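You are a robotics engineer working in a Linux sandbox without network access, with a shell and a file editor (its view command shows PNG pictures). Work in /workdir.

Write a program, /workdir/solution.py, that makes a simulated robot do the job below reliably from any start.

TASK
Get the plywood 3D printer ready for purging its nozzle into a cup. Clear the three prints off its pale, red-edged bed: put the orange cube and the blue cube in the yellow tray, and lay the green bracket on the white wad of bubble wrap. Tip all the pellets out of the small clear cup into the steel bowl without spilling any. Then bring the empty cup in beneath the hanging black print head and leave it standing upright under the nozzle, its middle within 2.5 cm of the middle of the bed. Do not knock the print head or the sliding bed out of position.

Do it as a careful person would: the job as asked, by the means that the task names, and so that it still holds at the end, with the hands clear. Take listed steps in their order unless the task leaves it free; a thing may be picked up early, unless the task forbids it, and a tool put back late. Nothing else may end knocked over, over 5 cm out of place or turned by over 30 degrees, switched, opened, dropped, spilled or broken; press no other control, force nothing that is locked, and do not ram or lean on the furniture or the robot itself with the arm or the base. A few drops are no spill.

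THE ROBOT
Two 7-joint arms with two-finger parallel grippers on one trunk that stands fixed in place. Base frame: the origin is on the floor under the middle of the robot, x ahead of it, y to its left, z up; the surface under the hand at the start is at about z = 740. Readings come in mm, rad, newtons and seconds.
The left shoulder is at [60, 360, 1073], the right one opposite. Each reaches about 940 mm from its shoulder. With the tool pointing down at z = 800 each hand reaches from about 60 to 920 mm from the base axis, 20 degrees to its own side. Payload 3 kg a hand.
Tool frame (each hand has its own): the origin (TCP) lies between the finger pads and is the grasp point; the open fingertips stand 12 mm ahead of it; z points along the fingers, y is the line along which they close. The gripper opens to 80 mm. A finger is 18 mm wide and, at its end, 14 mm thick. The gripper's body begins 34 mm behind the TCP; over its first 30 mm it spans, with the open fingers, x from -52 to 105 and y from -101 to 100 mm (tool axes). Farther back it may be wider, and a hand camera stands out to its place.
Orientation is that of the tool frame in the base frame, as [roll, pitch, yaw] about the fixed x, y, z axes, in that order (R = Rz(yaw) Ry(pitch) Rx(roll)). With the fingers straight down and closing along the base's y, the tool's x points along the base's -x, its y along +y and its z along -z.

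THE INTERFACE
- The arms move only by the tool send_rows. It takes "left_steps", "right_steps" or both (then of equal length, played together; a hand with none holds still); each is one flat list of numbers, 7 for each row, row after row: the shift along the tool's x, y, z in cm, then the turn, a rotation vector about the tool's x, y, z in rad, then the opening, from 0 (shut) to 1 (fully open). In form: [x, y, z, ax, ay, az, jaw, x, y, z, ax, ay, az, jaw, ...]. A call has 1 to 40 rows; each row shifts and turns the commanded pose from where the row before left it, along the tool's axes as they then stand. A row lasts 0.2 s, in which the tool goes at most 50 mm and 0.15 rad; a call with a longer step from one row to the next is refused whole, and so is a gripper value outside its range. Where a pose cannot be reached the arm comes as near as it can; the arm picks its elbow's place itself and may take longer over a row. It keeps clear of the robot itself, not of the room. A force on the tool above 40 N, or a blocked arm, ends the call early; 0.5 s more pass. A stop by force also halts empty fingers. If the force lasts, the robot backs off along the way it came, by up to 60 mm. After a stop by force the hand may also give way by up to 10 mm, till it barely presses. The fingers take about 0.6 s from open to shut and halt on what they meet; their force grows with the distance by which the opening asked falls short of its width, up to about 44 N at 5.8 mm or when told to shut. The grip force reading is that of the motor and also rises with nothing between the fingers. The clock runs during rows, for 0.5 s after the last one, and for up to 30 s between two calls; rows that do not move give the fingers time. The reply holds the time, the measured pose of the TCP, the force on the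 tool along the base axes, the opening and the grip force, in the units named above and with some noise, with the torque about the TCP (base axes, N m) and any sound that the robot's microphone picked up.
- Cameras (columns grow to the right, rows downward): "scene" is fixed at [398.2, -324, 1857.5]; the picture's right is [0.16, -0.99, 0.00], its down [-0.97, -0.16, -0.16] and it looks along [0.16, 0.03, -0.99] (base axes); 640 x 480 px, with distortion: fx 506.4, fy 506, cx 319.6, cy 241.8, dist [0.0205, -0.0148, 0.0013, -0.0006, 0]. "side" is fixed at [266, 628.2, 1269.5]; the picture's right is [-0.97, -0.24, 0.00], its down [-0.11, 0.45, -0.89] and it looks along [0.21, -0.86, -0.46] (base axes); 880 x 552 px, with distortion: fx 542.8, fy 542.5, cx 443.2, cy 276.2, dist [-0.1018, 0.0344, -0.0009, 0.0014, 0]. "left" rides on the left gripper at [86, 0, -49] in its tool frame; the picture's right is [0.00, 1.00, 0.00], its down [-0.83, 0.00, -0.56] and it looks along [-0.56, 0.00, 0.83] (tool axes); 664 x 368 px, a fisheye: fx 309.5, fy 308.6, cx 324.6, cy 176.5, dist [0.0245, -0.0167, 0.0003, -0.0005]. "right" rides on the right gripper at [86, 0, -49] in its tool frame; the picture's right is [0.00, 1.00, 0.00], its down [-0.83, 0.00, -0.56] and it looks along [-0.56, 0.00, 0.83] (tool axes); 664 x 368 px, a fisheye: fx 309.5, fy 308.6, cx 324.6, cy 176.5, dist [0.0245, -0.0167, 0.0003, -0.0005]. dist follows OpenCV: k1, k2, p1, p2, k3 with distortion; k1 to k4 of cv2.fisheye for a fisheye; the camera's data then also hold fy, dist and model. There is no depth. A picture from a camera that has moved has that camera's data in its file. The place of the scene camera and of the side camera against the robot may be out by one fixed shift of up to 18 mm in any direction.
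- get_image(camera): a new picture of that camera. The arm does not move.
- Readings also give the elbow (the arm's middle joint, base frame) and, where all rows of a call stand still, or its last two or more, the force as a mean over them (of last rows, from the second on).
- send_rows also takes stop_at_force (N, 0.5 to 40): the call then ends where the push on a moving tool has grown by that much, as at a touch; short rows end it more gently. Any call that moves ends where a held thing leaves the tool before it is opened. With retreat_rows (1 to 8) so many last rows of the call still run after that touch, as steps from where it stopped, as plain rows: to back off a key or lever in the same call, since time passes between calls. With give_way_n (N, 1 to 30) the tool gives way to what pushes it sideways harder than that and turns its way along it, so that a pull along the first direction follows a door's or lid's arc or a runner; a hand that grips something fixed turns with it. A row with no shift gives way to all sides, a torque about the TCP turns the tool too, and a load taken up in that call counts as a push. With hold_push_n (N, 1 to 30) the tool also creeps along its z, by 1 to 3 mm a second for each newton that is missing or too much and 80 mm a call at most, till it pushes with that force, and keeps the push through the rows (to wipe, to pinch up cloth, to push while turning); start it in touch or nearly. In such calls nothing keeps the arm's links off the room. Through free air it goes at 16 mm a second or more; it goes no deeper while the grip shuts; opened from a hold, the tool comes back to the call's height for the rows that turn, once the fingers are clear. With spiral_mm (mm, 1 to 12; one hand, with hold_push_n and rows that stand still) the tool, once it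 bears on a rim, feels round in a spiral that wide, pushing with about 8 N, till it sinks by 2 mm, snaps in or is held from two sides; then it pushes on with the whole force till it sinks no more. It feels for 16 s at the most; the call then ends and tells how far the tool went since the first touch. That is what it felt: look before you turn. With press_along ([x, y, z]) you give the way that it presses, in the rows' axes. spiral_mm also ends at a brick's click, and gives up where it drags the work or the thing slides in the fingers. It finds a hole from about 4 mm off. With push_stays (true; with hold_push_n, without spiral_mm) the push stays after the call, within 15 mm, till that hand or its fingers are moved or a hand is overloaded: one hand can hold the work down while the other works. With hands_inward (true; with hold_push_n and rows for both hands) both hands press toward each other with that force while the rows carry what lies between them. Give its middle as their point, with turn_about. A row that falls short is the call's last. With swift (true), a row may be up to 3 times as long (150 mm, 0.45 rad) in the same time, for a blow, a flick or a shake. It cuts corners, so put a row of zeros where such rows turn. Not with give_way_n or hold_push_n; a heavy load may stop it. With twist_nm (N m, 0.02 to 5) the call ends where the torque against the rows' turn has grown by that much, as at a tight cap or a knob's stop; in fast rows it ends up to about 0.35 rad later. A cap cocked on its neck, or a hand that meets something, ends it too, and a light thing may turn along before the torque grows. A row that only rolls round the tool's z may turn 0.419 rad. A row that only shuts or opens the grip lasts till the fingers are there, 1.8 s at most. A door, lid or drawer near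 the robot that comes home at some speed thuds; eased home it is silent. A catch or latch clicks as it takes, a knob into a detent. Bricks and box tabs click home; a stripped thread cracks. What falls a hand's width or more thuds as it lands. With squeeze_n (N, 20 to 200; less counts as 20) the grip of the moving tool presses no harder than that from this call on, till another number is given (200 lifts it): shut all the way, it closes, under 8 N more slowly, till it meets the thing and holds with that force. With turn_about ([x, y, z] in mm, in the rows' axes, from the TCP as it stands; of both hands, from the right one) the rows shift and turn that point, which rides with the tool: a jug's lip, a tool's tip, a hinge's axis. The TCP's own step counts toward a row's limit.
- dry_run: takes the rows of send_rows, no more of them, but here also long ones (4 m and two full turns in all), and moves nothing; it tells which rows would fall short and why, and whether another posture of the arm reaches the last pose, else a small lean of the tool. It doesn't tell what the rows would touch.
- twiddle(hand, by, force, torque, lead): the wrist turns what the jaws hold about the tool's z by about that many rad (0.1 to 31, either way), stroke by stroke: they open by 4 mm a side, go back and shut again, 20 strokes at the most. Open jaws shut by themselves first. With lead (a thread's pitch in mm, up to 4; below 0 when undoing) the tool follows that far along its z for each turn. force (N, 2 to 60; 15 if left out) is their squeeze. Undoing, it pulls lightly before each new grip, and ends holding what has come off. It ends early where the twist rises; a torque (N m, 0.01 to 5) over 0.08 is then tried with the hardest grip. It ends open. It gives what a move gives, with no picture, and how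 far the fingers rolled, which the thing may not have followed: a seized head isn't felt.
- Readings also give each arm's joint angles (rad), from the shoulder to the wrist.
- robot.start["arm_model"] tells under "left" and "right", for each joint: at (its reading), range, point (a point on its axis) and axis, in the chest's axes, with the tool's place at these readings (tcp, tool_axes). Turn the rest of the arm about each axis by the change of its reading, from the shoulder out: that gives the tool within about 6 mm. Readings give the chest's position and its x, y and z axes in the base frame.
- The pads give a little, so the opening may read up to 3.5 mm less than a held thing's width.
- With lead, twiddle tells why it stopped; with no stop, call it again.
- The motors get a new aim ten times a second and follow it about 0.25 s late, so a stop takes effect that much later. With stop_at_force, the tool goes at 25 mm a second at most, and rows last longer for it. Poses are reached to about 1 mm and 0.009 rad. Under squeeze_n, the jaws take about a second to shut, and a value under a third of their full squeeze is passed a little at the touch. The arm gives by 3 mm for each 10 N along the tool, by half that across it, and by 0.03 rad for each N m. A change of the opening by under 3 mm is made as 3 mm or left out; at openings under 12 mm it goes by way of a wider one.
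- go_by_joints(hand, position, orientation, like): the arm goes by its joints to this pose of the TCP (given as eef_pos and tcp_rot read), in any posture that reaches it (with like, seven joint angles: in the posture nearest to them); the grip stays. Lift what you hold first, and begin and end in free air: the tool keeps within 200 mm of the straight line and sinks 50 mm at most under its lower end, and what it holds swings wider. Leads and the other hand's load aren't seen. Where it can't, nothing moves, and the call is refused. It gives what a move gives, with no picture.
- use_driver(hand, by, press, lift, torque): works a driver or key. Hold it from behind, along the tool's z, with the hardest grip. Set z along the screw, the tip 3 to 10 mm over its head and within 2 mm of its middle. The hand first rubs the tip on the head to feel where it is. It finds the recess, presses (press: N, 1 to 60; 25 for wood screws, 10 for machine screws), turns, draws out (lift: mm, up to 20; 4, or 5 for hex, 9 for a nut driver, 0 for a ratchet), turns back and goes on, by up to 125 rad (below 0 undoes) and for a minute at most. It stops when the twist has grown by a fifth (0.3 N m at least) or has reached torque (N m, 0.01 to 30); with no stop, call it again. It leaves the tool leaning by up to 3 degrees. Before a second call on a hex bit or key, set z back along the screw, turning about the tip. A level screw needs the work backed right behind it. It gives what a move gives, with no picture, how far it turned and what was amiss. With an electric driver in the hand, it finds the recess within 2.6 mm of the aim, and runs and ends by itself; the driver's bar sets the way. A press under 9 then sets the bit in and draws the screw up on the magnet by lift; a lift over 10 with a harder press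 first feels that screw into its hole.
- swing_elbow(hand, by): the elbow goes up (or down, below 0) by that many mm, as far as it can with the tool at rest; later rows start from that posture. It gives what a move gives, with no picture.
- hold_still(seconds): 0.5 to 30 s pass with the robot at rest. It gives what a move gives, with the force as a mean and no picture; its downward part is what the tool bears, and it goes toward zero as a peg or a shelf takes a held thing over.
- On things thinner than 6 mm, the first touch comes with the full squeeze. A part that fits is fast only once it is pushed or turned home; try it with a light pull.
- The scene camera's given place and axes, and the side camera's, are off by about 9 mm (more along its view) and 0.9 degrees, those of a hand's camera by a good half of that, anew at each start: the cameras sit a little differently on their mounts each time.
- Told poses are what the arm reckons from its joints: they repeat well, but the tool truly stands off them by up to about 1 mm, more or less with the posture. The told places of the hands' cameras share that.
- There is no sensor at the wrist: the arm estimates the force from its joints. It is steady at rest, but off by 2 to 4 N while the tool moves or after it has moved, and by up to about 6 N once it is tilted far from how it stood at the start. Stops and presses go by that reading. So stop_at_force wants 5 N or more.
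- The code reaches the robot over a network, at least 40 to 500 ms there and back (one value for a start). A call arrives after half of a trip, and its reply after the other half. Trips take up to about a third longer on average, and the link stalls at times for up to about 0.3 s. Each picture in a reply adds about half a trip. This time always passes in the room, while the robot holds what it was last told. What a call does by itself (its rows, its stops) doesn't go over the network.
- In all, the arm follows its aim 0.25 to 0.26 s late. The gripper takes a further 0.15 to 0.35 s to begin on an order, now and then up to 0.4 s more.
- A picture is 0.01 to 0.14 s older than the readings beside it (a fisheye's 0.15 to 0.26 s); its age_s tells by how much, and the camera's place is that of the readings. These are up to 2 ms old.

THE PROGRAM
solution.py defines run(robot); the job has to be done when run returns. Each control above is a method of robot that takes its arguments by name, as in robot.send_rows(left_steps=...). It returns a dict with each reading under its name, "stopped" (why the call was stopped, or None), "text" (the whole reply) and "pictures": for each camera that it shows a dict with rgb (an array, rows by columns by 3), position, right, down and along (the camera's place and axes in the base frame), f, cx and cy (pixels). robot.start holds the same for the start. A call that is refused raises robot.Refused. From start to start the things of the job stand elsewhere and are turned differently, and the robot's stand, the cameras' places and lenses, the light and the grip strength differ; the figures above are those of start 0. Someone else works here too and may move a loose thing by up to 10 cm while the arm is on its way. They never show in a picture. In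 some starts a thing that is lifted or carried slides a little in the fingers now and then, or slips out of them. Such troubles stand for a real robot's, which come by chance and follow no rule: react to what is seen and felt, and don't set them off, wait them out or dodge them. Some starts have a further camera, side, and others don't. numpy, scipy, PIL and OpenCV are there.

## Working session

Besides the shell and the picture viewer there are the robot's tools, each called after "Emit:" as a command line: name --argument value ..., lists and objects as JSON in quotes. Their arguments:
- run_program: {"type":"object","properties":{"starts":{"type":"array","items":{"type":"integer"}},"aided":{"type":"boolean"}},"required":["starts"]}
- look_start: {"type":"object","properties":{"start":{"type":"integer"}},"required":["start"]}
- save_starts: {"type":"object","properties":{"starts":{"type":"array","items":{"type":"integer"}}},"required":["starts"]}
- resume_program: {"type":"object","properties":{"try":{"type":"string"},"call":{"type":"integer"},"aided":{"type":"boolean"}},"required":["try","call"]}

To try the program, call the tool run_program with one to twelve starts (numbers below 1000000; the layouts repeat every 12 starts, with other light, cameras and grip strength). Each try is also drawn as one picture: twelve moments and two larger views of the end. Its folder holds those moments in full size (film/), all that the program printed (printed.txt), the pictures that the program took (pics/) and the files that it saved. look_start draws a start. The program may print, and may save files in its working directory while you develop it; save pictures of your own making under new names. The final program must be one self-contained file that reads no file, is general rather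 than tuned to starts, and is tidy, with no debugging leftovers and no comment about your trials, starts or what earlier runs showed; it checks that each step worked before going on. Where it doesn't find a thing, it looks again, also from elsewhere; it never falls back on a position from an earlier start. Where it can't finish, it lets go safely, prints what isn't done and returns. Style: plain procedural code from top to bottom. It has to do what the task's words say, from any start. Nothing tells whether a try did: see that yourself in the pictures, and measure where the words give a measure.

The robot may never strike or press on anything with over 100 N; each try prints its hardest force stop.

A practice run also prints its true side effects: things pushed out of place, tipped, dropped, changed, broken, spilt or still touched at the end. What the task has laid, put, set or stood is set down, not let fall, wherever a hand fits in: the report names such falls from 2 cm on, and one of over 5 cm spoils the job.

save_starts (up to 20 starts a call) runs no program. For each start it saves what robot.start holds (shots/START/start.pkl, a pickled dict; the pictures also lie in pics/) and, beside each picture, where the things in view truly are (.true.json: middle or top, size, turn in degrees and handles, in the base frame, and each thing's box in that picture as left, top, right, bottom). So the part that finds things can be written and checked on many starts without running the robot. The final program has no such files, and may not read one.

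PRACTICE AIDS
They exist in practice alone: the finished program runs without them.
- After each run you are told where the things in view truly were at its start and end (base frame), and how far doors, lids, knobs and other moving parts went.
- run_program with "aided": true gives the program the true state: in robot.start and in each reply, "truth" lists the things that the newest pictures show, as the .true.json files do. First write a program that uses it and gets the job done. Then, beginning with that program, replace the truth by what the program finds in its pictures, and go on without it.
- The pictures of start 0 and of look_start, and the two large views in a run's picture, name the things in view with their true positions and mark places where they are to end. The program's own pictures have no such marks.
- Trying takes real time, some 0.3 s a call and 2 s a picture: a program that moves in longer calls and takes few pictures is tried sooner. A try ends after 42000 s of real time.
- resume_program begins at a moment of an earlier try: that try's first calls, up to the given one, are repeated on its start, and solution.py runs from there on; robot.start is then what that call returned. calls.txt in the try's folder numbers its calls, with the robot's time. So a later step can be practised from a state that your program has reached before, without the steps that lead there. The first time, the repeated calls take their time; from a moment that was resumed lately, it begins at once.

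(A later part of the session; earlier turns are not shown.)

```bash
cd /workdir; cat src/b_motion.py
```

```text
# ---------------------------------------------------------------- the arm and the room round it

def arm_model(start, hand):
    """Joint axes and tool of an arm in the base frame, and its links as balls (link, middle, radius, room)."""
    model, chest = start["arm_model"][hand], np.array(start["chest position"])
    point, axis = np.array(model["point"]) + chest, np.array(model["axis"], float)
    axis /= np.linalg.norm(axis, axis=1, keepdims=True)
    fore = axis[4] * np.sign(axis[4] @ (point[4] - point[3]))
    balls = [(2, point[1] + (point[2] - point[1]) * part, 62, 55) for part in (0.65, 0.85)]
    balls += [(3, point[3] + axis[3] * side, 57, 60) for side in (-62, 0, 62)]
    balls += [(4, point[4] - fore * back, 60, 50) for back in (330, 280, 230)]
    balls += [(4, point[4] - fore * back + axis[5] * side, radius, 36) for back, side, radius in
              ((180, 35, 52), (135, 72, 40), (90, 88, 36), (50, 92, 38), (0, 82, 50), (0, 40, 54), (0, 0, 54))]
    link, middle, radius, room = map(np.array, zip(*balls))
    low, high = np.array(model["range"], float).T
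    high[5] = min(high[5], 2.4)  # further than this the hand folds back against the forearm
    return dict(point=point, axis=axis, at=np.array(model["at"]), low=low, high=high,
                tcp=np.array(model["tcp"]) + chest, axes=Rotation.from_matrix(np.transpose(model["tool_axes"])).as_matrix(),
                link=link, middle=middle, radius=radius, room=room)


def forward(arm, q):
    """For rows of joint angles: the TCP, the tool's axes, and how each link is turned and shifted."""
    turn, shift, turns, shifts = np.eye(3), 0.0, [], []
    for point, axis, angle in zip(arm["point"], arm["axis"], (q - arm["at"]).T[:, :, None, None]):
        cross = np.cross(np.eye(3), axis)
        step = np.eye(3) + np.sin(angle) * cross + (1 - np.cos(angle)) * (cross @ cross)
        shift = shift + (turn @ (point - step @ point)[..., None])[..., 0]
        turn = turn @ step
        turns.append(turn)
        shifts.append(shift)
    return turn @ arm["tcp"] + shift, turn @ arm["axes"], np.stack(turns, 1), np.stack(shifts, 1)


def jacobian(arm, q):
    """The TCP, the tool's axes, and their change with the joints (in m and rad)."""
    tcp, axes, turns, shifts = forward(arm, q)
    axis = np.einsum("nkij,kj->nki", turns, arm["axis"])
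    point = np.einsum("nkij,kj->nki", turns, arm["point"]) + shifts
    return tcp, axes, np.concatenate([np.cross(axis, tcp[:, None] - point) / 1000, axis], 2)


def inverse(arm, q, tcp, axes, steps):
    """Joint angles near q that give these tool poses, and what was still amiss before the last step."""
    for _ in range(steps):
        tcp_now, axes_now, change = jacobian(arm, q)
        twist = Rotation.from_matrix(axes @ axes_now.transpose(0, 2, 1)).as_rotvec()
        miss = np.concatenate([(tcp - tcp_now) / 1000, twist], 1)
        step = (change @ np.linalg.solve(change.transpose(0, 2, 1) @ change + 1e-5 * np.eye(6), miss[..., None]))[..., 0]
        q = np.clip(q + step / np.maximum(np.abs(step).max(1, keepdims=True) / 0.6, 1), arm["low"] + 0.08, arm["high"] - 0.08)
    return q, np.linalg.norm(miss, axis=1)


def strain(arm, q):
    """A cost for postures near a joint's limit or near a singularity."""
    change = jacobian(arm, q)[2]
    agility = np.sqrt(np.abs(np.linalg.eigvalsh(change.transpose(0, 2, 1) @ change)[:, 0]))
    spare = np.minimum(q - arm["low"], arm["high"] - q).min(1)
    return over(1, spare / 0.35) ** 2 + over(1, agility / 0.11) ** 2


def obstacles(job, without=None):
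    """Upright boxes to keep off: middle, size, turn, the radius of their corners, and how much room they need."""
    middle, turn = job["bed"]["at"] * (1, 1, 0), job["bed"]["turn"]
    boxes = [(0, 0, TABLE - 200, 4000, 4000, 400, 0, 0, 0.35),
             (*middle[:2], BED - 36, 280, 280, 72, turn, 0, 0.35),
             (100, 480, 1400, 760, 380, 500, 0, 0, 1)]  # the left arm, parked
    for y in (-360, 360):  # the arms' pedestals and shoulders
        boxes += [(60, y, 880, 160, 160, 280, 0, 80, 0.6), (60, y, 1073, 220, 220, 120, 0, 110, 0.4)]
    for x0, x1, y0, y1, z0, z1, own in SURROUNDINGS:
        at = middle + level(turn, (x0 + x1) / 2, (y0 + y1) / 2) + UP * (z0 + z1) / 2
        boxes.append((*at, x1 - x0, y1 - y0, z1 - z0, turn + own, 0, 1))
    for name, thing in job["things"].items():
        if name in (without, job["held"]):
            continue
        (length, width, height), own = thing["size"], thing["turn"]
        at = thing["at"] + UP * height / 2
        if name == "tray":
            for side in (-0.5, 0.5):
                boxes.append((*at + level(own, side * (length - 6)), 6, width, height, own, 0, 0.6))
                boxes.append((*at + level(own, 0, side * (width - 6)), length, 6, height, own, 0, 0.6))
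        else:
            boxes.append((*at, length, width, height, own, length / 2 * (name in ("cup", "bowl")), 0.6))
    return np.array(boxes, np.float32)


def gap(box, x, y, z):
    """The distance of points from a box; inside it is below 0."""
    c, s = np.cos(np.radians(box[6])), np.sin(np.radians(box[6]))
    x, y, z = x - box[0], y - box[1], np.abs(z - box[2]) - box[5] / 2
    x, y = np.abs(c * x + s * y) - (box[3] / 2 - box[7]), np.abs(c * y - s * x) - (box[4] / 2 - box[7])
    flat = np.sqrt(over(x, 0) ** 2 + over(y, 0) ** 2) + np.minimum(np.maximum(x, y), 0) - box[7]
    return np.sqrt(over(flat, 0) ** 2 + over(z, 0) ** 2) + np.minimum(np.maximum(flat, z), 0)


def free_space(boxes, points, floor):
    """How far points are from everything that stands up above the height floor."""
    return np.min([gap(box, *points.T) for box in boxes if box[2] + box[5] / 2 > floor + 6], 0)


def crowding(arm, q, boxes, opening, load=()):
    """For rows of joint angles, the least share of its wanted room that any part has; at 0 it touches."""
    fingers = [(0, side * (opening / 2 + out), z, radius, 11)
               for side in (-1, 1) for out, z, radius in ((7, 2, 11), (11, -12, 13), (14, -26, 14))]
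    hand = np.array(HAND + fingers + list(load))
    tcp, axes, turns, shifts = forward(arm, q)
    links = np.einsum("nkij,kj->nik", turns[:, arm["link"]], arm["middle"]) + shifts[:, arm["link"]].transpose(0, 2, 1)
    balls = np.concatenate([links, axes @ hand[:, :3].T + tcp[..., None]], 2)
    x, y, z = np.ascontiguousarray(balls.transpose(1, 0, 2), np.float32)
    radius, room = np.float32([np.r_[arm["radius"], hand[:, 3]], np.r_[arm["room"], hand[:, 4]]])
    return (np.min([(gap(box, x, y, z) - radius) / box[8] for box in boxes], 0) / room).min(1)


def load_balls(job):
    """The held thing as balls in the tool frame."""
    if job["held"] is None:
        return []
    if job["held"] == "cup":
        return [(*job["foot"] + job["upward"] * height, radius, 18) for height, radius in ((18, 32), (40, 34), (62, 37))]
    size = job["things"][job["held"]]["size"]
    return [(*job["foot"] + job["upward"] * size[2] / 2, np.linalg.norm(size) / 2, 14)]


def choose_posture(job, poses, ranges, boxes, opening, load=(), tries=500):
    """Search the settings, within ranges, and the elbow for the roomiest way to take a row of tool poses.

    poses(*settings) gives the poses, as (TCP, axes), and a cost for the settings themselves.
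    The best settings come back, with the joint angles for each pose.
    """
    arm, now = job["arm"], joints(job)
    low, high = np.array(ranges, float).T

    def solve(rows, steps):
        rows[:, 7:] = np.clip(rows[:, 7:], low, high)
        stops, cost = poses(*rows[:, 7:].T)
        chain, q, miss = [], rows[:, :7], 0.0
        for tcp, axes in stops:
            q, left = inverse(arm, q, tcp, axes, 3 if chain else steps)
            chain.append(q)
            miss = np.maximum(miss, left)
        rows[:, :7] = chain[0]
        q = np.concatenate(chain)
        room = crowding(arm, q, boxes, opening, load).reshape(len(chain), -1).min(0) - 200 * over(miss, 0.002)
        cost = cost + 2 * over(1, room) ** 2 + 0.1 * over(1, room / 2) ** 2 + 10 * over(0.2, room)
        cost += strain(arm, q).reshape(len(chain), -1).max(0) + 0.004 * ((chain[-1] - now) ** 2 @ (1, 2, 1, 2, 1, 1, 0.2))
        return cost, room, q

    for count, rounds in ((tries, 6), (4 * tries, 20)):
        settings = RANDOM.uniform(low, high, (count, len(low)))
        tcp, axes = poses(*settings.T)[0][0]
        bearing = np.arctan2(*(tcp - arm["point"][0]).T[1::-1])
        roll = wrap(bearing - np.arctan2(-axes[:, 1, 0], -axes[:, 0, 0]) + 0.8, 2 * np.pi) - 0.8
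        elbow, wrist, one = RANDOM.normal(0.2, 0.8, count), RANDOM.normal(0, 0.6, count), np.ones(count)
        pool = np.c_[bearing + elbow, 0.3 + 0.4 * abs(elbow), -elbow, 2.1 * one, wrist, 0.7 * one, roll - wrist, settings]
        pool[:, :7] = inverse(arm, pool[:, :7], tcp, axes, 5)[0]
        spread = np.r_[0.3 * np.ones(7), np.minimum((high - low) / 3, 25)]
        best, cost = evolve(lambda rows: solve(rows, 5)[0], pool, spread, rounds, brood=count // 5, enough=0.04)
        _, room, q = solve(best[None], 3)
        if cost < 0.6:
            break
    if room[0] < 0.1:
        raise RuntimeError("the arm has no room there")
    return best[7:], q


def plan_way(job, goal):
    """Joint angles to pass through, so that straight moves between them lead clear of everything to goal."""
    arm, start, boxes, load = job["arm"], joints(job), obstacles(job), load_balls(job)
    lever = np.array([0.5, 0.6, 0.4, 0.5, 0.25, 0.25, 0.1])

    def judge(vias, samples=30):
        count = len(vias)
        vias[:] = np.clip(vias.reshape(count, -1, 7), arm["low"] + 0.15, arm["high"] - 0.15).reshape(count, -1)
        knots = np.c_[np.tile(start, (count, 1)), vias, np.tile(goal, (count, 1))].reshape(count, -1, 7)
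        legs = np.diff(knots, axis=1)
        length = np.linalg.norm(legs * lever, axis=2)[:, None] + 1e-6
        along = np.linspace(0, 1, samples)[1:-1, None] * length.sum(2, keepdims=True)
        q = np.concatenate([knots[:, 1:-1], start + np.clip((along - length.cumsum(2)) / length + 1, 0, 1) @ legs], 1)
        room = crowding(arm, q.reshape(-1, 7), boxes, job["width"], load).reshape(count, -1)
        risk = carrying_risk(job, *forward(arm, q.reshape(-1, 7))[:2]).reshape(count, -1)
        cost = 3 * over(wanted, room.min(1)) ** 2 + (over(1, room / 2.5) ** 2).mean(1) + risk.mean(1) + 0.2 * risk.max(1)
        cost += 0.3 * strain(arm, knots.reshape(-1, 7)).reshape(count, -1)[:, 1:-1].sum(1)
        return cost + 0.25 * (length.sum((1, 2)) - np.linalg.norm((goal - start) * lever)), room.min(1), risk.max(1)

    def drawn_back(q, count):
        tcp, axes = forward(arm, q[None])[:2]
        open_air = job["bed"]["at"] + RANDOM.normal((-230, 160, 160), (50, 90, 60), (count, 3))
        upright = Rotation.from_rotvec(np.cross(axes[0, :, 2], -UP) * RANDOM.uniform(0, 1.2, (count, 1))).as_matrix()
        tcp = tcp + (open_air - tcp) * RANDOM.uniform(0, 1, (count, 3))
        return inverse(arm, q + (start + goal - 2 * q) * RANDOM.uniform(0, 0.3, (count, 1)), tcp, upright @ axes, 4)[0]

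    wanted = min(crowding(arm, np.array([start, goal]), boxes, job["width"], load).min(), 1.3)
    vias = np.zeros(0)
    cost = judge(vias[None])[0][0]
    for number, rounds, content in ((1, 6, 0.12), (2, 12, 0.3), (3, 30, 0.8)):
        if cost < content:
            break
        first, last = drawn_back(start, 60 * number), drawn_back(goal, 60 * number)
        between = (first + last) / 2
        pool = (np.r_[first, between, last], np.c_[first, last], np.c_[first, between, last])[number - 1]
        better, less = evolve(lambda rows: judge(rows)[0], pool, np.tile(0.1 / lever, number), rounds, 50, 0.12)
        if less < cost:
            vias, cost = better, less
    _, room, risk = judge(vias[None], 150)
    if room[0] < min(0.1, wanted - 0.1) or risk[0] > 5:
        raise RuntimeError("the arm finds no clear way")
    return [*vias.reshape(-1, 7), goal]


def carrying_risk(job, tcp, axes):
    """A cost for carrying a thing high, past the table's edge or over an open vessel, or the cup aslant."""
    risk = np.zeros(len(tcp))
    if job["held"] is None:
        return risk
    risk += 0.3 * np.minimum(over(tcp[:, 2], 930) / 100, 2) ** 2
    risk += np.minimum(over(job["bed"]["at"][0] + TABLE_FRONT + 50, tcp[:, 0]) / 80, 1)
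    if job["held"] == "cup":
        tilt = np.degrees(np.arccos(np.clip(axes[:, 2] @ job["upward"], -1, 1)))
        return risk + (over(tilt, 75 if job["poured"] else 50) / 6) ** 2
    for name in {"cup", "bowl"} & set(job["things"]):
        risk += 0.5 * over(1, np.linalg.norm((tcp - job["things"][name]["at"])[:, :2], axis=1) / (SIZE[name][0] / 2 + 50))
    return risk


# ---------------------------------------------------------------- moving

def joints(job):
    return np.array(job["reply"]["right_joint angles"])


def tool(job):
    """The right hand's TCP and axes."""
    return np.array(job["reply"]["right_eef_pos"]), Rotation.from_euler("xyz", job["reply"]["right_tcp_rot"]).as_matrix()


def command(job, control, **arguments):
    """Make a move and keep its readings. Tell why it was stopped, if it was; raise if the load is gone."""
    try:
        job["reply"] = getattr(job["robot"], control)(**arguments)
    except job["robot"].Refused as refusal:
        raise RuntimeError(f"a move was refused ({refusal})")
    job["width"], stopped = job["reply"]["right_gripper_width"], job["reply"]["stopped"]
    if job["held"] and (job["width"] < 0.4 * job["held width"] or "left the tool" in str(stopped)):
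        name, job["held"] = job["held"], None
        job["things"][name].update(at=np.r_[tool(job)[0][:2], TABLE], error=np.inf)
        raise RuntimeError(f"the {name} slipped out of the fingers")
    return stopped


def swing(job, goal):
    """Go straight by the joints, in moves so short that the tool shifts and tilts evenly and a load gathers no speed."""
    tcp, axes = forward(job["arm"], np.linspace(joints(job), goal, 9))[:2]
    course = np.c_[tcp, axes[:, 2]]
    uneven = (np.abs(course - np.linspace(course[0], course[-1], 9)) > (100, 100, 40, 0.05, 0.05, 0.05)).any()
    if uneven or job["held"] and np.linalg.norm(tcp[-1] - tcp[0]) > 140:
        swing(job, (joints(job) + goal) / 2)
        return swing(job, goal)
    stopped = command(job, "go_by_joints", hand="right", position=tcp[-1].tolist(),
                      orientation=Rotation.from_matrix(axes[-1]).as_euler("xyz").tolist(), like=goal.tolist())
    if stopped:
        raise RuntimeError(f"the arm was stopped ({stopped})")


def travel(job, goal):
    for q in plan_way(job, goal):
        swing(job, q)


def jaw(job):
    return 0.0 if job["held"] else job["opening"] / 80


def slide(job, target, step=15.0, **guard):
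    """Shift the tool in a straight line. Tell why it was stopped, if it was."""
    tcp, axes = tool(job)
    rows = min(int(np.linalg.norm(target - tcp) / step) + 1, 40)
    row = [*((target - tcp) @ axes / rows / 10).tolist(), 0.0, 0.0, 0.0, jaw(job)]
    return command(job, "send_rows", right_steps=row * rows, **guard)


def set_fingers(job, opening, **squeeze):
    job["opening"] = float(opening)
    if abs(job["width"] - opening) > 3:
        command(job, "send_rows", right_steps=[0.0, 0.0, 0.0, 0.0, 0.0, 0.0, jaw(job)] * 3, **squeeze)


def make_room(job):
    """Park the left arm at its own side, and bring the right hand out over the table."""
    left, at = arm_model(job["reply"], "left"), np.array(job["reply"]["left_eef_pos"])
    q = np.array([job["reply"]["left_joint angles"]])
    for target, heading in (((min(at[0], 400), at[1] + 30, max(at[2], 1080)), 180), ((340, 440, 1220), 120)):
        for part in np.linspace(0.1, 1, 10):
            q = inverse(left, q, at + (target - at) * part, attitude(180 + (heading - 180) * part), 3)[0]
        at = np.array(target, float)
        if command(job, "go_by_joints", hand="left", position=at.tolist(), like=q[0].tolist(),
                   orientation=Rotation.from_matrix(attitude(heading)).as_euler("xyz").tolist()):
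            raise RuntimeError("the left arm was stopped on its way aside")
    tcp = tool(job)[0]
    inward = over(-300, tcp[1])
    slide(job, np.array([np.clip(tcp[0] + inward / 4, 410, max(tcp[0], 510)), tcp[1] + inward, tcp[2]]), 25)
    swing(job, inverse(job["arm"], joints(job)[None], np.array([420, -260, 1120]), attitude(180), 8)[0][0])
```

```bash
cd /workdir; cat src/d_job.py
```

```text
# ---------------------------------------------------------------- looking for things

def look_at(job, place, distance, steepness=60):
    """Point the hand camera down at a place from about that distance; give the names of what it sees."""
    beside_cup = job["held"] == "cup"

    def poses(heading, pitch, lean, far, across, back):
        axes = attitude(heading, pitch, lean)
        aside = np.radians(across + np.sign(across) * 25 * beside_cup)
        sight = np.c_[-np.sin(np.radians(back)) * np.cos(aside), np.sin(aside), np.cos(np.radians(back)) * np.cos(aside)]
        sight = np.einsum("nij,nj->ni", axes, sight)
        cost = (over(steepness, np.degrees(np.arcsin(-sight[:, 2]))) / 15) ** 2 + (far - 1) ** 2
        return [(place - sight * distance * far[:, None] - axes @ CAMERA, axes)], cost + (lean / 60) ** 2 + (across / 60) ** 2

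    if job["held"] is None:
        set_fingers(job, 80)
    ranges = [(0, 720), (-15, 0 if beside_cup else 55), (-15, 15), (0.7, 1.3), (-15, 15), (20, 36)]
    travel(job, choose_posture(job, poses, ranges, obstacles(job), job["width"], [*load_balls(job), (0, 0, 0, 30, 60)], 250)[1][0])
    return look(job)


def known(job, name):
    return name in job["things"] and np.isfinite(job["things"][name]["error"])


def find(job, name):
    """Make sure that a thing's place is known: look where it last was, then over the bed and the table."""
    places = [job["things"][name]["at"]] * 2 if name in job["things"] else []
    places += [job["bed"]["at"] + level(job["bed"]["turn"], x, y) - UP * z for x, y, z in
               ((-330, 330, 72), (-330, 560, 72), (-20, 0, 0), (-380, 40, 50), (-190, 120, 72), (-230, -60, 72), (-80, 240, 72))]
    for count, place in enumerate(places * 2):
        if known(job, name):
            return
        try:
            look_at(job, place, (280, 200)[count % 2], (70, 50)[count // len(places)])
        except RuntimeError as trouble:
            print(f"Looking for the {name}: {trouble}.")
    if not known(job, name):
        raise RuntimeError(f"the {name} is nowhere to be seen")


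def approach(job, name, plan, tolerance):
    """Go to the last posture of plan() and look; plan anew as long as the thing is not where it was taken to be.

    The planned joint angles come back, with the thing's shift since they were planned.
    """
    held = job["held"]
    for _ in range(5):
        find(job, name)
        if job["held"] != held:
            raise RuntimeError(f"the {held} is no longer in the hand")
        before, q = job["things"][name], plan()
        travel(job, q[-1])
        if name not in look(job):
            job["things"][name]["error"] = np.inf
            continue
        now = job["things"][name]
        shift, turned = now["at"] - before["at"], wrap(now["turn"] - before["turn"], SYMMETRY[name])
        if np.linalg.norm(shift) < tolerance and abs(turned) < 10 and now["size"] == before["size"]:
            return q, shift
    raise RuntimeError(f"the place of the {name} stays unsure")


# ---------------------------------------------------------------- handling things

def plan_grasp(job, name, opening):
    """Joint angles from the grasp of a thing back to a pose clear above it."""
    thing, boxes = job["things"][name], obstacles(job, name)
    size, turn = thing["size"], thing["turn"]
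    # The bracket is taken by the edges of its upright plate.
    hold = thing["at"] + level(turn, 0, size[1] / 2 - 7) * (name == "bracket")

    def poses(heading, pitch, lean, height, slant):
        axes, tcp = attitude(heading, pitch, lean), hold + UP * height[:, None]
        way_out = 50 * (UP - level(heading, np.tan(np.radians(pitch * slant))))
        passing = free_space(boxes, thing["at"] + way_out / 2, thing["at"][2])
        cost = 0.05 * slant ** 2 + (over(np.hypot(*size[:2]) / 2 - 8 * (name == "cup"), passing) / 10) ** 2
        if name == "cup":
            # With the camera's side low, raising it later tips the cup away from the hand's body.
            tcp, cost = tcp + level(heading, 4), cost + ((pitch + 48) / 20) ** 2
        else:
            askew = wrap(heading - turn - 90, 180 if name == "bracket" else 90)
            cost += (askew / 25) ** 2 + (askew / 25) ** 6 + (lean / 20) ** 2 + (pitch / 130) ** 2 + ((height - 18) / 15) ** 2
        return [(tcp + way_out * part, axes) for part in (0, 0.45, 1)], cost

    set_fingers(job, opening)
    ranges = [(-52, -25), (0, 0), (64, 64)] if name == "cup" else [(-25, 55), (-16, 16), (17, 24)]
    return choose_posture(job, poses, [(0, 720), *ranges, (0, 1)], boxes, opening)[1]


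def pick(job, name):
    """Grasp a thing and lift it."""
    width, opening, squeeze = (63, 80, 20) if name == "cup" else (30, 52, 200)
    q, shift = approach(job, name, lambda: plan_grasp(job, name, opening), 5)
    target, above = forward(job["arm"], q)[0][0] + shift, tool(job)[0]
    if np.linalg.norm(shift) > 2:
        slide(job, above + shift)
    slide(job, target, 5, stop_at_force=10)
    reached = np.linalg.norm(tool(job)[0] - target) < 6
    if reached:
        set_fingers(job, 0, squeeze_n=squeeze)
    if not reached or abs(job["width"] - width) > 6:
        set_fingers(job, max(opening, min(job["width"] + 12, 80)))
        slide(job, above, 10)
        job["things"][name]["error"] = np.inf
        raise RuntimeError("the grasp missed" if reached else "the fingers met something")
    tcp, axes = tool(job)
    upward = UP @ axes * (1, 0, 1)
    job.update({"held": name, "held width": job["width"], "upward": upward / np.linalg.norm(upward),
                "foot": (job["things"][name]["at"] - tcp) @ axes * (1, 0, 1)})
    slide(job, above, 8)


def plan_setting(job, middle, turn, reach):
    """Joint angles from setting the held thing down, within reach (x, y) of middle, back to a pose above."""
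    size, boxes = job["things"][job["held"]]["size"], obstacles(job)
    pitch = np.degrees(np.arctan2(job["upward"][0], -job["upward"][2]))
    radius = size[0] / 2 if job["held"] == "cup" else np.hypot(*size[:2]) / 2

    def poses(heading, tipped, x, y):
        axes, spot = attitude(heading, pitch + tipped), middle + level(turn, x, y)
        tcp = spot + UP * size[1] / 2 * abs(np.sin(np.radians(tipped)))[:, None] - axes @ job["foot"]
        cost = (tipped / 25) ** 2 + 0.1 * (x / reach[0]) ** 2 + 0.1 * (y / reach[1]) ** 2
        cost += (over(radius + 14, free_space(boxes, spot + UP * 10, middle[2])) / 10) ** 2
        cost += (over(job["bed"]["at"][0] + TABLE_FRONT + 45, spot[:, 0]) / 30) ** 2
        return [(tcp + UP * height, axes) for height in (0, 25, 55)], cost

    most = 0 if job["held"] == "cup" else 20
    ranges = [(0, 720), (-most, most), (-reach[0], reach[0]), (-reach[1], reach[1])]
    return choose_posture(job, poses, ranges, boxes, min(job["width"] + 18, 80))[1]


def set_down(job, target):
    """Lower the TCP to target, or till the held thing touches; let go, rise and look at it."""
    name, above = job["held"], tool(job)[0]
    if not slide(job, target + UP * 14, 5, stop_at_force=9):
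        slide(job, target, 2, stop_at_force=7)
    if tool(job)[0][2] > target[2] + 22:
        slide(job, above, 10)
        raise RuntimeError("something is in the way")
    tcp, axes = tool(job)
    job["held"] = None
    job["things"][name].update(at=tcp + axes @ job["foot"], error=np.inf)
    set_fingers(job, min(job["width"] + 18, 80))
    slide(job, np.r_[tcp[:2], above[2]], 10)
    if name == "cup" or name not in look(job):
        look_at(job, job["things"][name]["at"], 220, 70)
    find(job, name)


def lies_on(job, name, support):
    thing, under = job["things"][name], job["things"][support]
    offset = level(-under["turn"], *(thing["at"] - under["at"])[:2])
    return all(abs(offset[:2]) < np.array(under["size"][:2]) / 2 - 12)


def clear_print(job, name, support):
    """Take a print to the tray or the wad, and see that it lies there."""
    height, reach = {"tray": (3, (55, 25)), "wad": (70, (45, 12))}[support]

    def plan():
        return plan_setting(job, job["things"][support]["at"] + UP * height, job["things"][support]["turn"], reach)

    if job["held"] is None:
        find(job, support)
        find(job, name)
        if lies_on(job, name, support):
            return
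        pick(job, name)
    q, shift = approach(job, support, plan, 12)
    set_down(job, forward(job["arm"], q)[0][0])
    if not lies_on(job, name, support):
        raise RuntimeError(f"the {name} has not come to lie on the {support}")


def plan_pour(job, tilt):
    """Joint angles from the cup tipped by tilt over the bowl back to a pose beside the bowl that shows it."""
    bowl, upward = job["things"]["bowl"]["at"] + UP * SIZE["bowl"][2], job["upward"]
    pitch = np.degrees(np.arctan2(upward[0], -upward[2]))
    lip = job["foot"] + upward * SIZE["cup"][2] + np.cross((0, 1, 0), upward) * SIZE["cup"][0] / 2

    def poses(heading, higher, side):
        stops = []
        for tipped, height, aside in ((tilt, 18, 0), (115, 15, 0), (102, 15, 0), (90, 17, 0), (75, 30, 0), (55, 58, 0), (42, 95, 135)):
            axes = attitude(heading, pitch + tipped)
            over_bowl = bowl + level(heading, 15, aside * np.sign(side)) + UP * (height + higher[:, None])
            stops.append((over_bowl - axes @ lip, axes))
        return stops, (higher / 25) ** 2

    return choose_posture(job, poses, [(0, 720), (0, 35), (-1, 1)], obstacles(job), job["width"], load_balls(job), 300)[1]


def pour(job):
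    """Tip the pellets into the bowl, and see that none is left in the cup."""
    if job["held"] is None:
        pick(job, "cup")
    q, shift = approach(job, "bowl", lambda: plan_pour(job, 136 if job["poured"] else 128), 6)
    for posture in q[-2], q[-3]:
        swing(job, posture)
    for start, end in zip(q[-3::-1], q[-4::-1]):
        swing(job, (start + end) / 2)
        swing(job, end)
    command(job, "hold_still", seconds=1.5)
    job["poured"] = True
    for posture in q[3], q[5], q[6]:
        swing(job, posture)
    if pellets_in_hand(job):
        raise RuntimeError("there are still pellets in the cup")


def cup_stands(job):
    return known(job, "cup") and np.linalg.norm(job["things"]["cup"]["at"] - job["bed"]["at"]) < 19


def stand_cup(job):
    """Stand the cup under the nozzle, which hangs a little before the bed's middle, and see that it is there."""
    if job["held"] is None:
        find(job, "cup")
        if cup_stands(job):
            return
        pick(job, "cup")
    q = plan_setting(job, job["bed"]["at"] + level(job["bed"]["turn"], -5), 0, (1, 1))
    travel(job, q[-1])
    set_down(job, forward(job["arm"], q)[0][0])
    if not cup_stands(job):
        raise RuntimeError("the cup does not stand in the middle of the bed")


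def put_aside(job):
    """Set whatever is still held down on a free spot of the table."""
    if job["held"]:
        middle = np.r_[(job["bed"]["at"] + level(job["bed"]["turn"], -290, 380))[:2], TABLE]
        q = plan_setting(job, middle, job["bed"]["turn"], (140, 200))
        travel(job, q[-1])
        set_down(job, forward(job["arm"], q)[0][0])


def withdraw(job):
    """Take the hand well clear, and look the whole table over from there."""
    def poses(heading, x, y):
        tcp = job["bed"]["at"] + np.c_[x - 290, y + 260, 0 * x + 250]
        return [(tcp, attitude(heading))], ((heading - 180) ** 2 + x ** 2 + y ** 2) / 200 ** 2

    set_fingers(job, 80)
    travel(job, choose_posture(job, poses, [(160, 200), (-40, 40), (-40, 40)], obstacles(job), 80, (), 100)[1][0])
    look(job)


# ---------------------------------------------------------------- the job

def attempt(job, what, tries, step, *arguments):
    """Do a step, and again while it goes wrong. Tell whether it worked."""
    for _ in range(tries):
        try:
            step(job, *arguments)
            return True
        except RuntimeError as trouble:
            print(f"{what}: {trouble}.")
    return False


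def run(robot):
    job = {"robot": robot, "reply": robot.start, "arm": arm_model(robot.start, "right"), "things": {}, "held": None,
           "opening": 80.0, "width": robot.start["right_gripper_width"], "poured": False}
    steps = [("Orange cube into the tray", 6, clear_print, "orange cube", "tray"),
             ("Blue cube into the tray", 6, clear_print, "blue cube", "tray"),
             ("Bracket onto the wad", 6, clear_print, "bracket", "wad"),
             ("Pellets into the bowl", 4, pour),
             ("Cup under the nozzle", 5, stand_cup)]
    if not (attempt(job, "Making room", 2, make_room) and attempt(job, "Finding the bed", 2, find_bed)):
        print("Not done:", "; ".join(step[0] for step in steps))
        return
    left = list(steps)
    while left and attempt(job, *left[0]):
        left.pop(0)
    attempt(job, "Letting go", 3, put_aside)
    attempt(job, "Withdrawing", 2, withdraw)
    print("Not done: " + "; ".join(step[0] for step in left) if left else "Done.")
```

```bash
cd /workdir; cat src/dev_aided.py src/dev_log.py build.py; cat mock.py
```

```text
def look(job):
    job['robot'].get_image(camera='right'); seen = set()
    DEV['blind'] = DEV.get('blind', 0) + (not DEV['seen']); assert DEV['blind'] < 3, 'truth is empty'
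    for n, t in DEV['seen'].items():
        if n == 'bed': job.setdefault('bed', dict(at=np.r_[t['centre'][:2], BED], turn=0.))
        elif n != job['held']:
            job['things'][n] = dict(at=np.r_[t['centre'][:2], t.get('foot_top_z', [740])[0]], turn=t['yaw'], size=SIZE[n], error=1.); seen.add(n)
    return seen
def find_bed(job):
    look(job); job['robot'].get_image(camera='left')
    look_at(job, job['bed']['at'] + (-330, 370, -72), 300, 60)
    look_at(job, job['bed']['at'] - (20, 0, 0), 250, 60)
def pellets_in_hand(job):
    look(job); job['robot'].get_image(camera='left'); return False
# ================= development only =================
import pickle, time
np.set_printoptions(suppress=True, precision=1, linewidth=200)
DEV = dict(truth={}, meta=[], calls=[])
NAMES = {'printed bracket': 'bracket', 'pellet cup': 'cup', 'sorting bowl': 'bowl', 'kitting tray floor': 'tray', 'wad of bubble wrap': 'wad', 'plywood printer bed': 'bed'}
def note(*a):
    line = '%5.1f ' % DEV['job']['reply']['time'] + ' '.join(str(x) for x in a)
    DEV['calls'].append(line); print(line)
def take_truth(job, truth):
    W, seen = DEV['truth'], {}
    cubes = [t for t in truth if t['name'] == 'test cube']
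    if len(cubes) == 2: seen['orange cube'], seen['blue cube'] = cubes
    elif cubes:
        where = lambda n: tool(job)[0] if DEV.get('carried') == n else W.get(n, {'centre': [9e3] * 3})['centre']
        seen[min(PRINTS[:2], key=lambda n: np.linalg.norm(np.array(cubes[0]['centre']) - where(n)))] = cubes[0]
    for t in truth:
        if t['name'] in NAMES: seen[NAMES[t['name']]] = t
    for n, t in seen.items():
        t.setdefault('centre', t.get('top'))
        if n == job['held']:
            tcp, axes = tool(job); off = (np.array(t['centre']) - tcp) @ axes - job['foot'] - job['upward'] * job['things'][n]['size'][2] / 2
            tilt = np.degrees(np.arccos(np.clip(axes[2] @ job['upward'], -1, 1)))
            if np.linalg.norm(off) > 3.5 or abs(tilt - t['tilt']) > 4: note('in hand', n, 'off', off, 'tilt %.0f/%.0f' % (t['tilt'], tilt))
        elif n == DEV.get('carried'):
            note('lies', n, t['centre'], t['tilt']); DEV['carried'] = None
        elif n in W and np.linalg.norm(np.array(t['centre']) - W[n]['centre']) > 2.5: note('MOVED', n, W[n]['centre'], W[n].get('yaw'), '->', t['centre'], t.get('yaw'), t.get('tilt'), 'tcp', tool(job)[0].round())
        W[n] = t
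    return seen
def spy(job):
    robot = job['robot']; DEV['job'] = job
    class Spy:
        start, Refused = robot.start, robot.Refused
        def __getattr__(self, control):
            def call(**k):
                before = job['reply']; r = getattr(robot, control)(**k)
                if job['held']: DEV['carried'] = job['held']
                DEV['n'] = DEV.get('n', 0) + 1
                if control == 'get_image':
                    DEV['seen'] = take_truth(job, r.get('truth', []))
                    DEV['meta'].append(dict(n=DEV['n'], camera=k['camera'], truth=dict(DEV['truth']), seen=list(DEV['seen']), tool=tool(job), time=before['time'], things={a: dict(b) for a, b in job['things'].items()},
                                            **{key: job.get(key) for key in ('held', 'width', 'foot', 'upward', 'poured', 'mount', 'bed')}))
                    return r
                extra = ''
                if control == 'go_by_joints' and k['hand'] == 'right':
                    arm = job['arm']; _, _, tu, sh = forward(arm, np.array([k['like'], r['right_joint angles']]))
                    P = np.einsum('nkij,kj->nki', tu[:, arm['link']], arm['middle']) + sh[:, arm['link']]; d = np.linalg.norm(P[0] - P[1], axis=1)
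                    extra = 'dev elbow %.0f wrist %.0f' % (d[:5].max(), d[-4:].max())
                    if d[:5].max() > 40 or d[-4:].max() > 22: note(DEV['n'], extra, np.round(k['like'], 2).tolist(), r['right_joint angles'])
                DEV['calls'].append('%5.1f #%d %s %s w%.1f F%s q%s %s %s' % (r['time'], DEV['n'], control[:4], r['right_eef_pos'], r['right_gripper_width'], r['right_wrist_force'], np.round(r['right_joint angles'], 2).tolist(), extra, r['stopped'] or ''))
                odd = {a: b for a, b in r.items() if a not in robot.start and 'allow' not in a and 'mean' not in a and 'stop' not in a}
                if r['stopped'] or odd: note('#%d' % DEV['n'], control, r['stopped'], r['right_eef_pos'], r['right_wrist_force'], r['right_gripper_width'], str(odd)[:200])
                return r
            return call
    job['robot'] = Spy()
    take_truth(job, robot.start.get('truth', []))
plain_attempt, plain_run, plain_choose = attempt, run, choose_posture
def attempt(job, what, *a):
    if DEV.get('job') is not job: spy(job)
    DEV['calls'].append('--- ' + what)
    return plain_attempt(job, what, *a)
def choose_posture(job, poses, *a, **k):
    x, q = plain_choose(job, poses, *a, **k); DEV['calls'].append('    %s %s' % (poses.__qualname__.split('.')[0], x)); return x, q
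def run(robot):
    t = time.process_time()
    try: plain_run(robot)
    finally:
        job = DEV['job']; print('cpu %.0f' % (time.process_time() - t))
        pickle.dump(dict(meta=DEV['meta'], things=job['things'], bed=job.get('bed'), mount=job.get('mount')), open('meta.pkl', 'wb')); open('log.txt', 'w').write('\n'.join(DEV['calls']) + '\n')
import sys
parts=['a_head','b_motion','c_vision','d_job']
txt='\n\n'.join(open(f'src/{p}.py').read() for p in parts if open(f'src/{p}.py').read())
open('core.py','w').write(txt)
if len(sys.argv)>1:
    open('solution.py','w').write(txt+''.join('\n\n'+open(f'src/dev_{p}.py').read() for p in sys.argv[1:] if p!='final'))
"""kinematic offline test of the planner: python3 mock.py first last (>=12: random layouts)"""
import os; os.environ['OMP_NUM_THREADS']=os.environ['OPENBLAS_NUM_THREADS']='1'
import sys,pickle,time,numpy as np,types
import core as C
from tr import truth
from scipy.spatial.transform import Rotation as Ro
np.set_printoptions(suppress=True,precision=2,linewidth=200)
BN=['table','bed','leftarm','ped','sh','pedL','shL','head','nozzle','bar','sideL','sideR','rodL','rodR','motL','motR','beam','wire1','wire2','board','muffs','tape','carton','camp','desk','console','encl']
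def layout(s):
    T=truth(s%12); W={}; cubes=['orange cube','blue cube']
    for t in T:
        n={'printed bracket':'bracket','pellet cup':'cup','sorting bowl':'bowl','kitting tray floor':'tray','wad of bubble wrap':'wad'}.get(t['name'])
        if t['name']=='test cube': n=cubes.pop(0)
        if t['name']=='plywood printer bed': bed=np.r_[t['centre'][:2],812.]
        if n: W[n]=dict(at=np.r_[t.get('centre',t.get('top'))[:2],812. if n in C.PRINTS else 740.],turn=t['yaw'],size=C.SIZE[n],error=1.)
    if s>=12:
        g=np.random.default_rng(s)
        while 1:
            P=g.uniform((-121,-117),(75,112),(3,2))
            if min(np.linalg.norm(P[i]-P[i-1]) for i in range(3))>59: break
        for n,p in zip(C.PRINTS,P): W[n].update(at=bed+[*p,0],turn=g.uniform(0,360))
        while 1:
            c,b=g.uniform((-440,180),(-260,460),(2,2))
            tb=np.float32([*(W['tray']['at']-bed)[:2],0,200,140,30,W['tray']['turn'],0,1])
            if 115<np.linalg.norm(c-b)<240 and b[1]>240 and C.gap(tb,*c,0)>45 and C.gap(tb,*b,0)>70 and C.gap(np.float32([-274,93,0,70,130,30,0,0,1]),*c,0)>45: break
        W['cup']['at']=np.r_[bed[:2]+c,740]; W['bowl']['at']=np.r_[bed[:2]+b,740]
    return bed,W
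def test(s,verbose=False):
    st=pickle.load(open(f'shots/{s%36}/start.pkl','rb')); bed,W=layout(s)
    arm=C.arm_model(st,'right'); S=dict(q=np.array(st['right_joint angles']),w=80.,t=0.,n=0,job=None,worst=(9,),low=[]); r0={k:v for k,v in st.items() if k!='pictures'}
    def reply():
        p,T=C.forward(arm,S['q'][None])[:2]; S['n']+=1
        return {**r0,'right_joint angles':S['q'].copy(),'right_eef_pos':p[0],'right_tcp_rot':Ro.from_matrix(T[0]).as_euler('xyz'),'right_gripper_width':S['w'],'stopped':None}
    def check(Q,kind):
        job=S['job'] or dict(bed=dict(at=bed,turn=0.),things=W,held=None)
        near=min(W,key=lambda n:np.linalg.norm(W[n]['at'][:2]-C.forward(arm,Q)[0][:,:2],axis=1).min()+999*(n in('tray','wad','bowl'))) if kind=='rows' else None
        B=C.obstacles(job,near); B[:,8]=1; a=dict(arm,room=arm['room']*0+1); H=C.HAND; C.HAND=[h[:4]+(1,) for h in H]
        load=[l[:4]+(1,) for l in C.load_balls(job)] if kind!='rows' else []
        C.HAND=H; B=C.obstacles(job,near); d=[C.crowding(arm,Q,[b],S['w'],C.load_balls(job) if kind!='rows' else []).min() for b in B]
        k=int(np.argmin(d))
        if d[k]<.55: S['low'].append('%s:%s:%s %.2f'%(S.get('phase',''),kind,BN[k] if k<len(BN) else 'thing%d'%(k-len(BN)),d[k]))
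    def go_by_joints(hand,position,orientation,like):
        if hand=='right':
            q=np.array(like); check(np.linspace(S['q'],q,25),'go'); S['t']+=1+1.3*np.abs(q-S['q']).max(); S['q']=q
            if verbose: print('   go',np.round(position),q)
        elif verbose: print('   left',position,np.array(like))
        return reply()
    def send_rows(right_steps,**k):
        Q=[S['q']]
        for row in np.reshape(right_steps,(-1,7)):
            p,T=C.forward(arm,Q[-1][None])[:2]; Q.append(C.inverse(arm,Q[-1][None],p+T[0]@row[:3]*10,T,3)[0][0])
        S['q']=Q[-1]; S['t']+=.7+.2*len(Q); p=C.forward(arm,Q[-1][None])[0][0]
        if row[6]>0:
            if S.get('held'): W[S['held']]['at']=S['job']['things'][S['held']]['at'].copy(); S['held']=None
            S['w']=row[6]*80
        elif not S.get('held'):
            S['held']=min(C.PRINTS+('cup',),key=lambda n:np.linalg.norm(W[n]['at'][:2]-p[:2])); S['w']=63. if S['held']=='cup' else 30.
        check(np.array(Q),'rows'); return reply()
    def look(job):
        for n in W:
            if n!=job['held']: job['things'][n]=dict(W[n])
        return set(W)
    def find_bed(job):
        S['job']=job; job['bed']=dict(at=bed,turn=0.); look(job); C.look_at(job,bed-[20,0,0],230,65)
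    C.look,C.find_bed,C.pellets_in_hand=look,find_bed,lambda j:False
    if not hasattr(C,'cp0'): C.cp0=C.choose_posture
    notes=[]
    def cp(job,poses,*a,**k):
        kind=poses.__qualname__.split('.')[0]; S['phase']=kind.replace('plan_','')+str(sum(n[0]=='g' for n in notes)+(kind=='plan_grasp')); t=time.time(); x,q=C.cp0(job,poses,*a,**k); x=x.copy(); x[0]%=360
        sn=C.strain(arm,q).max()
        if verbose: print(kind,x,'strain %.2f cpu %.1f'%(sn,time.time()-t))
        if kind in('plan_grasp','plan_pour','plan_setting'): notes.append(kind[5]+','.join('%.0f'%v for v in x[:3 if kind=='plan_grasp' else 2])+('!%.1f'%sn if sn>.15 else ''))
        return x,q
    C.choose_posture=cp
    robot=types.SimpleNamespace(start=st,Refused=KeyError,go_by_joints=go_by_joints,send_rows=send_rows,hold_still=lambda seconds:reply())
    t=time.time(); print('==',s,end=' '); C.run(robot); print('  calls',S['n'],'sim %.0f cpu %.0f'%(S['t'],time.time()-t),' '.join(notes),'\n   ',S['low'],flush=True)
if __name__=='__main__':
    for s in range(int(sys.argv[1]),int(sys.argv[2])+1): test(s,len(sys.argv)>3)
```

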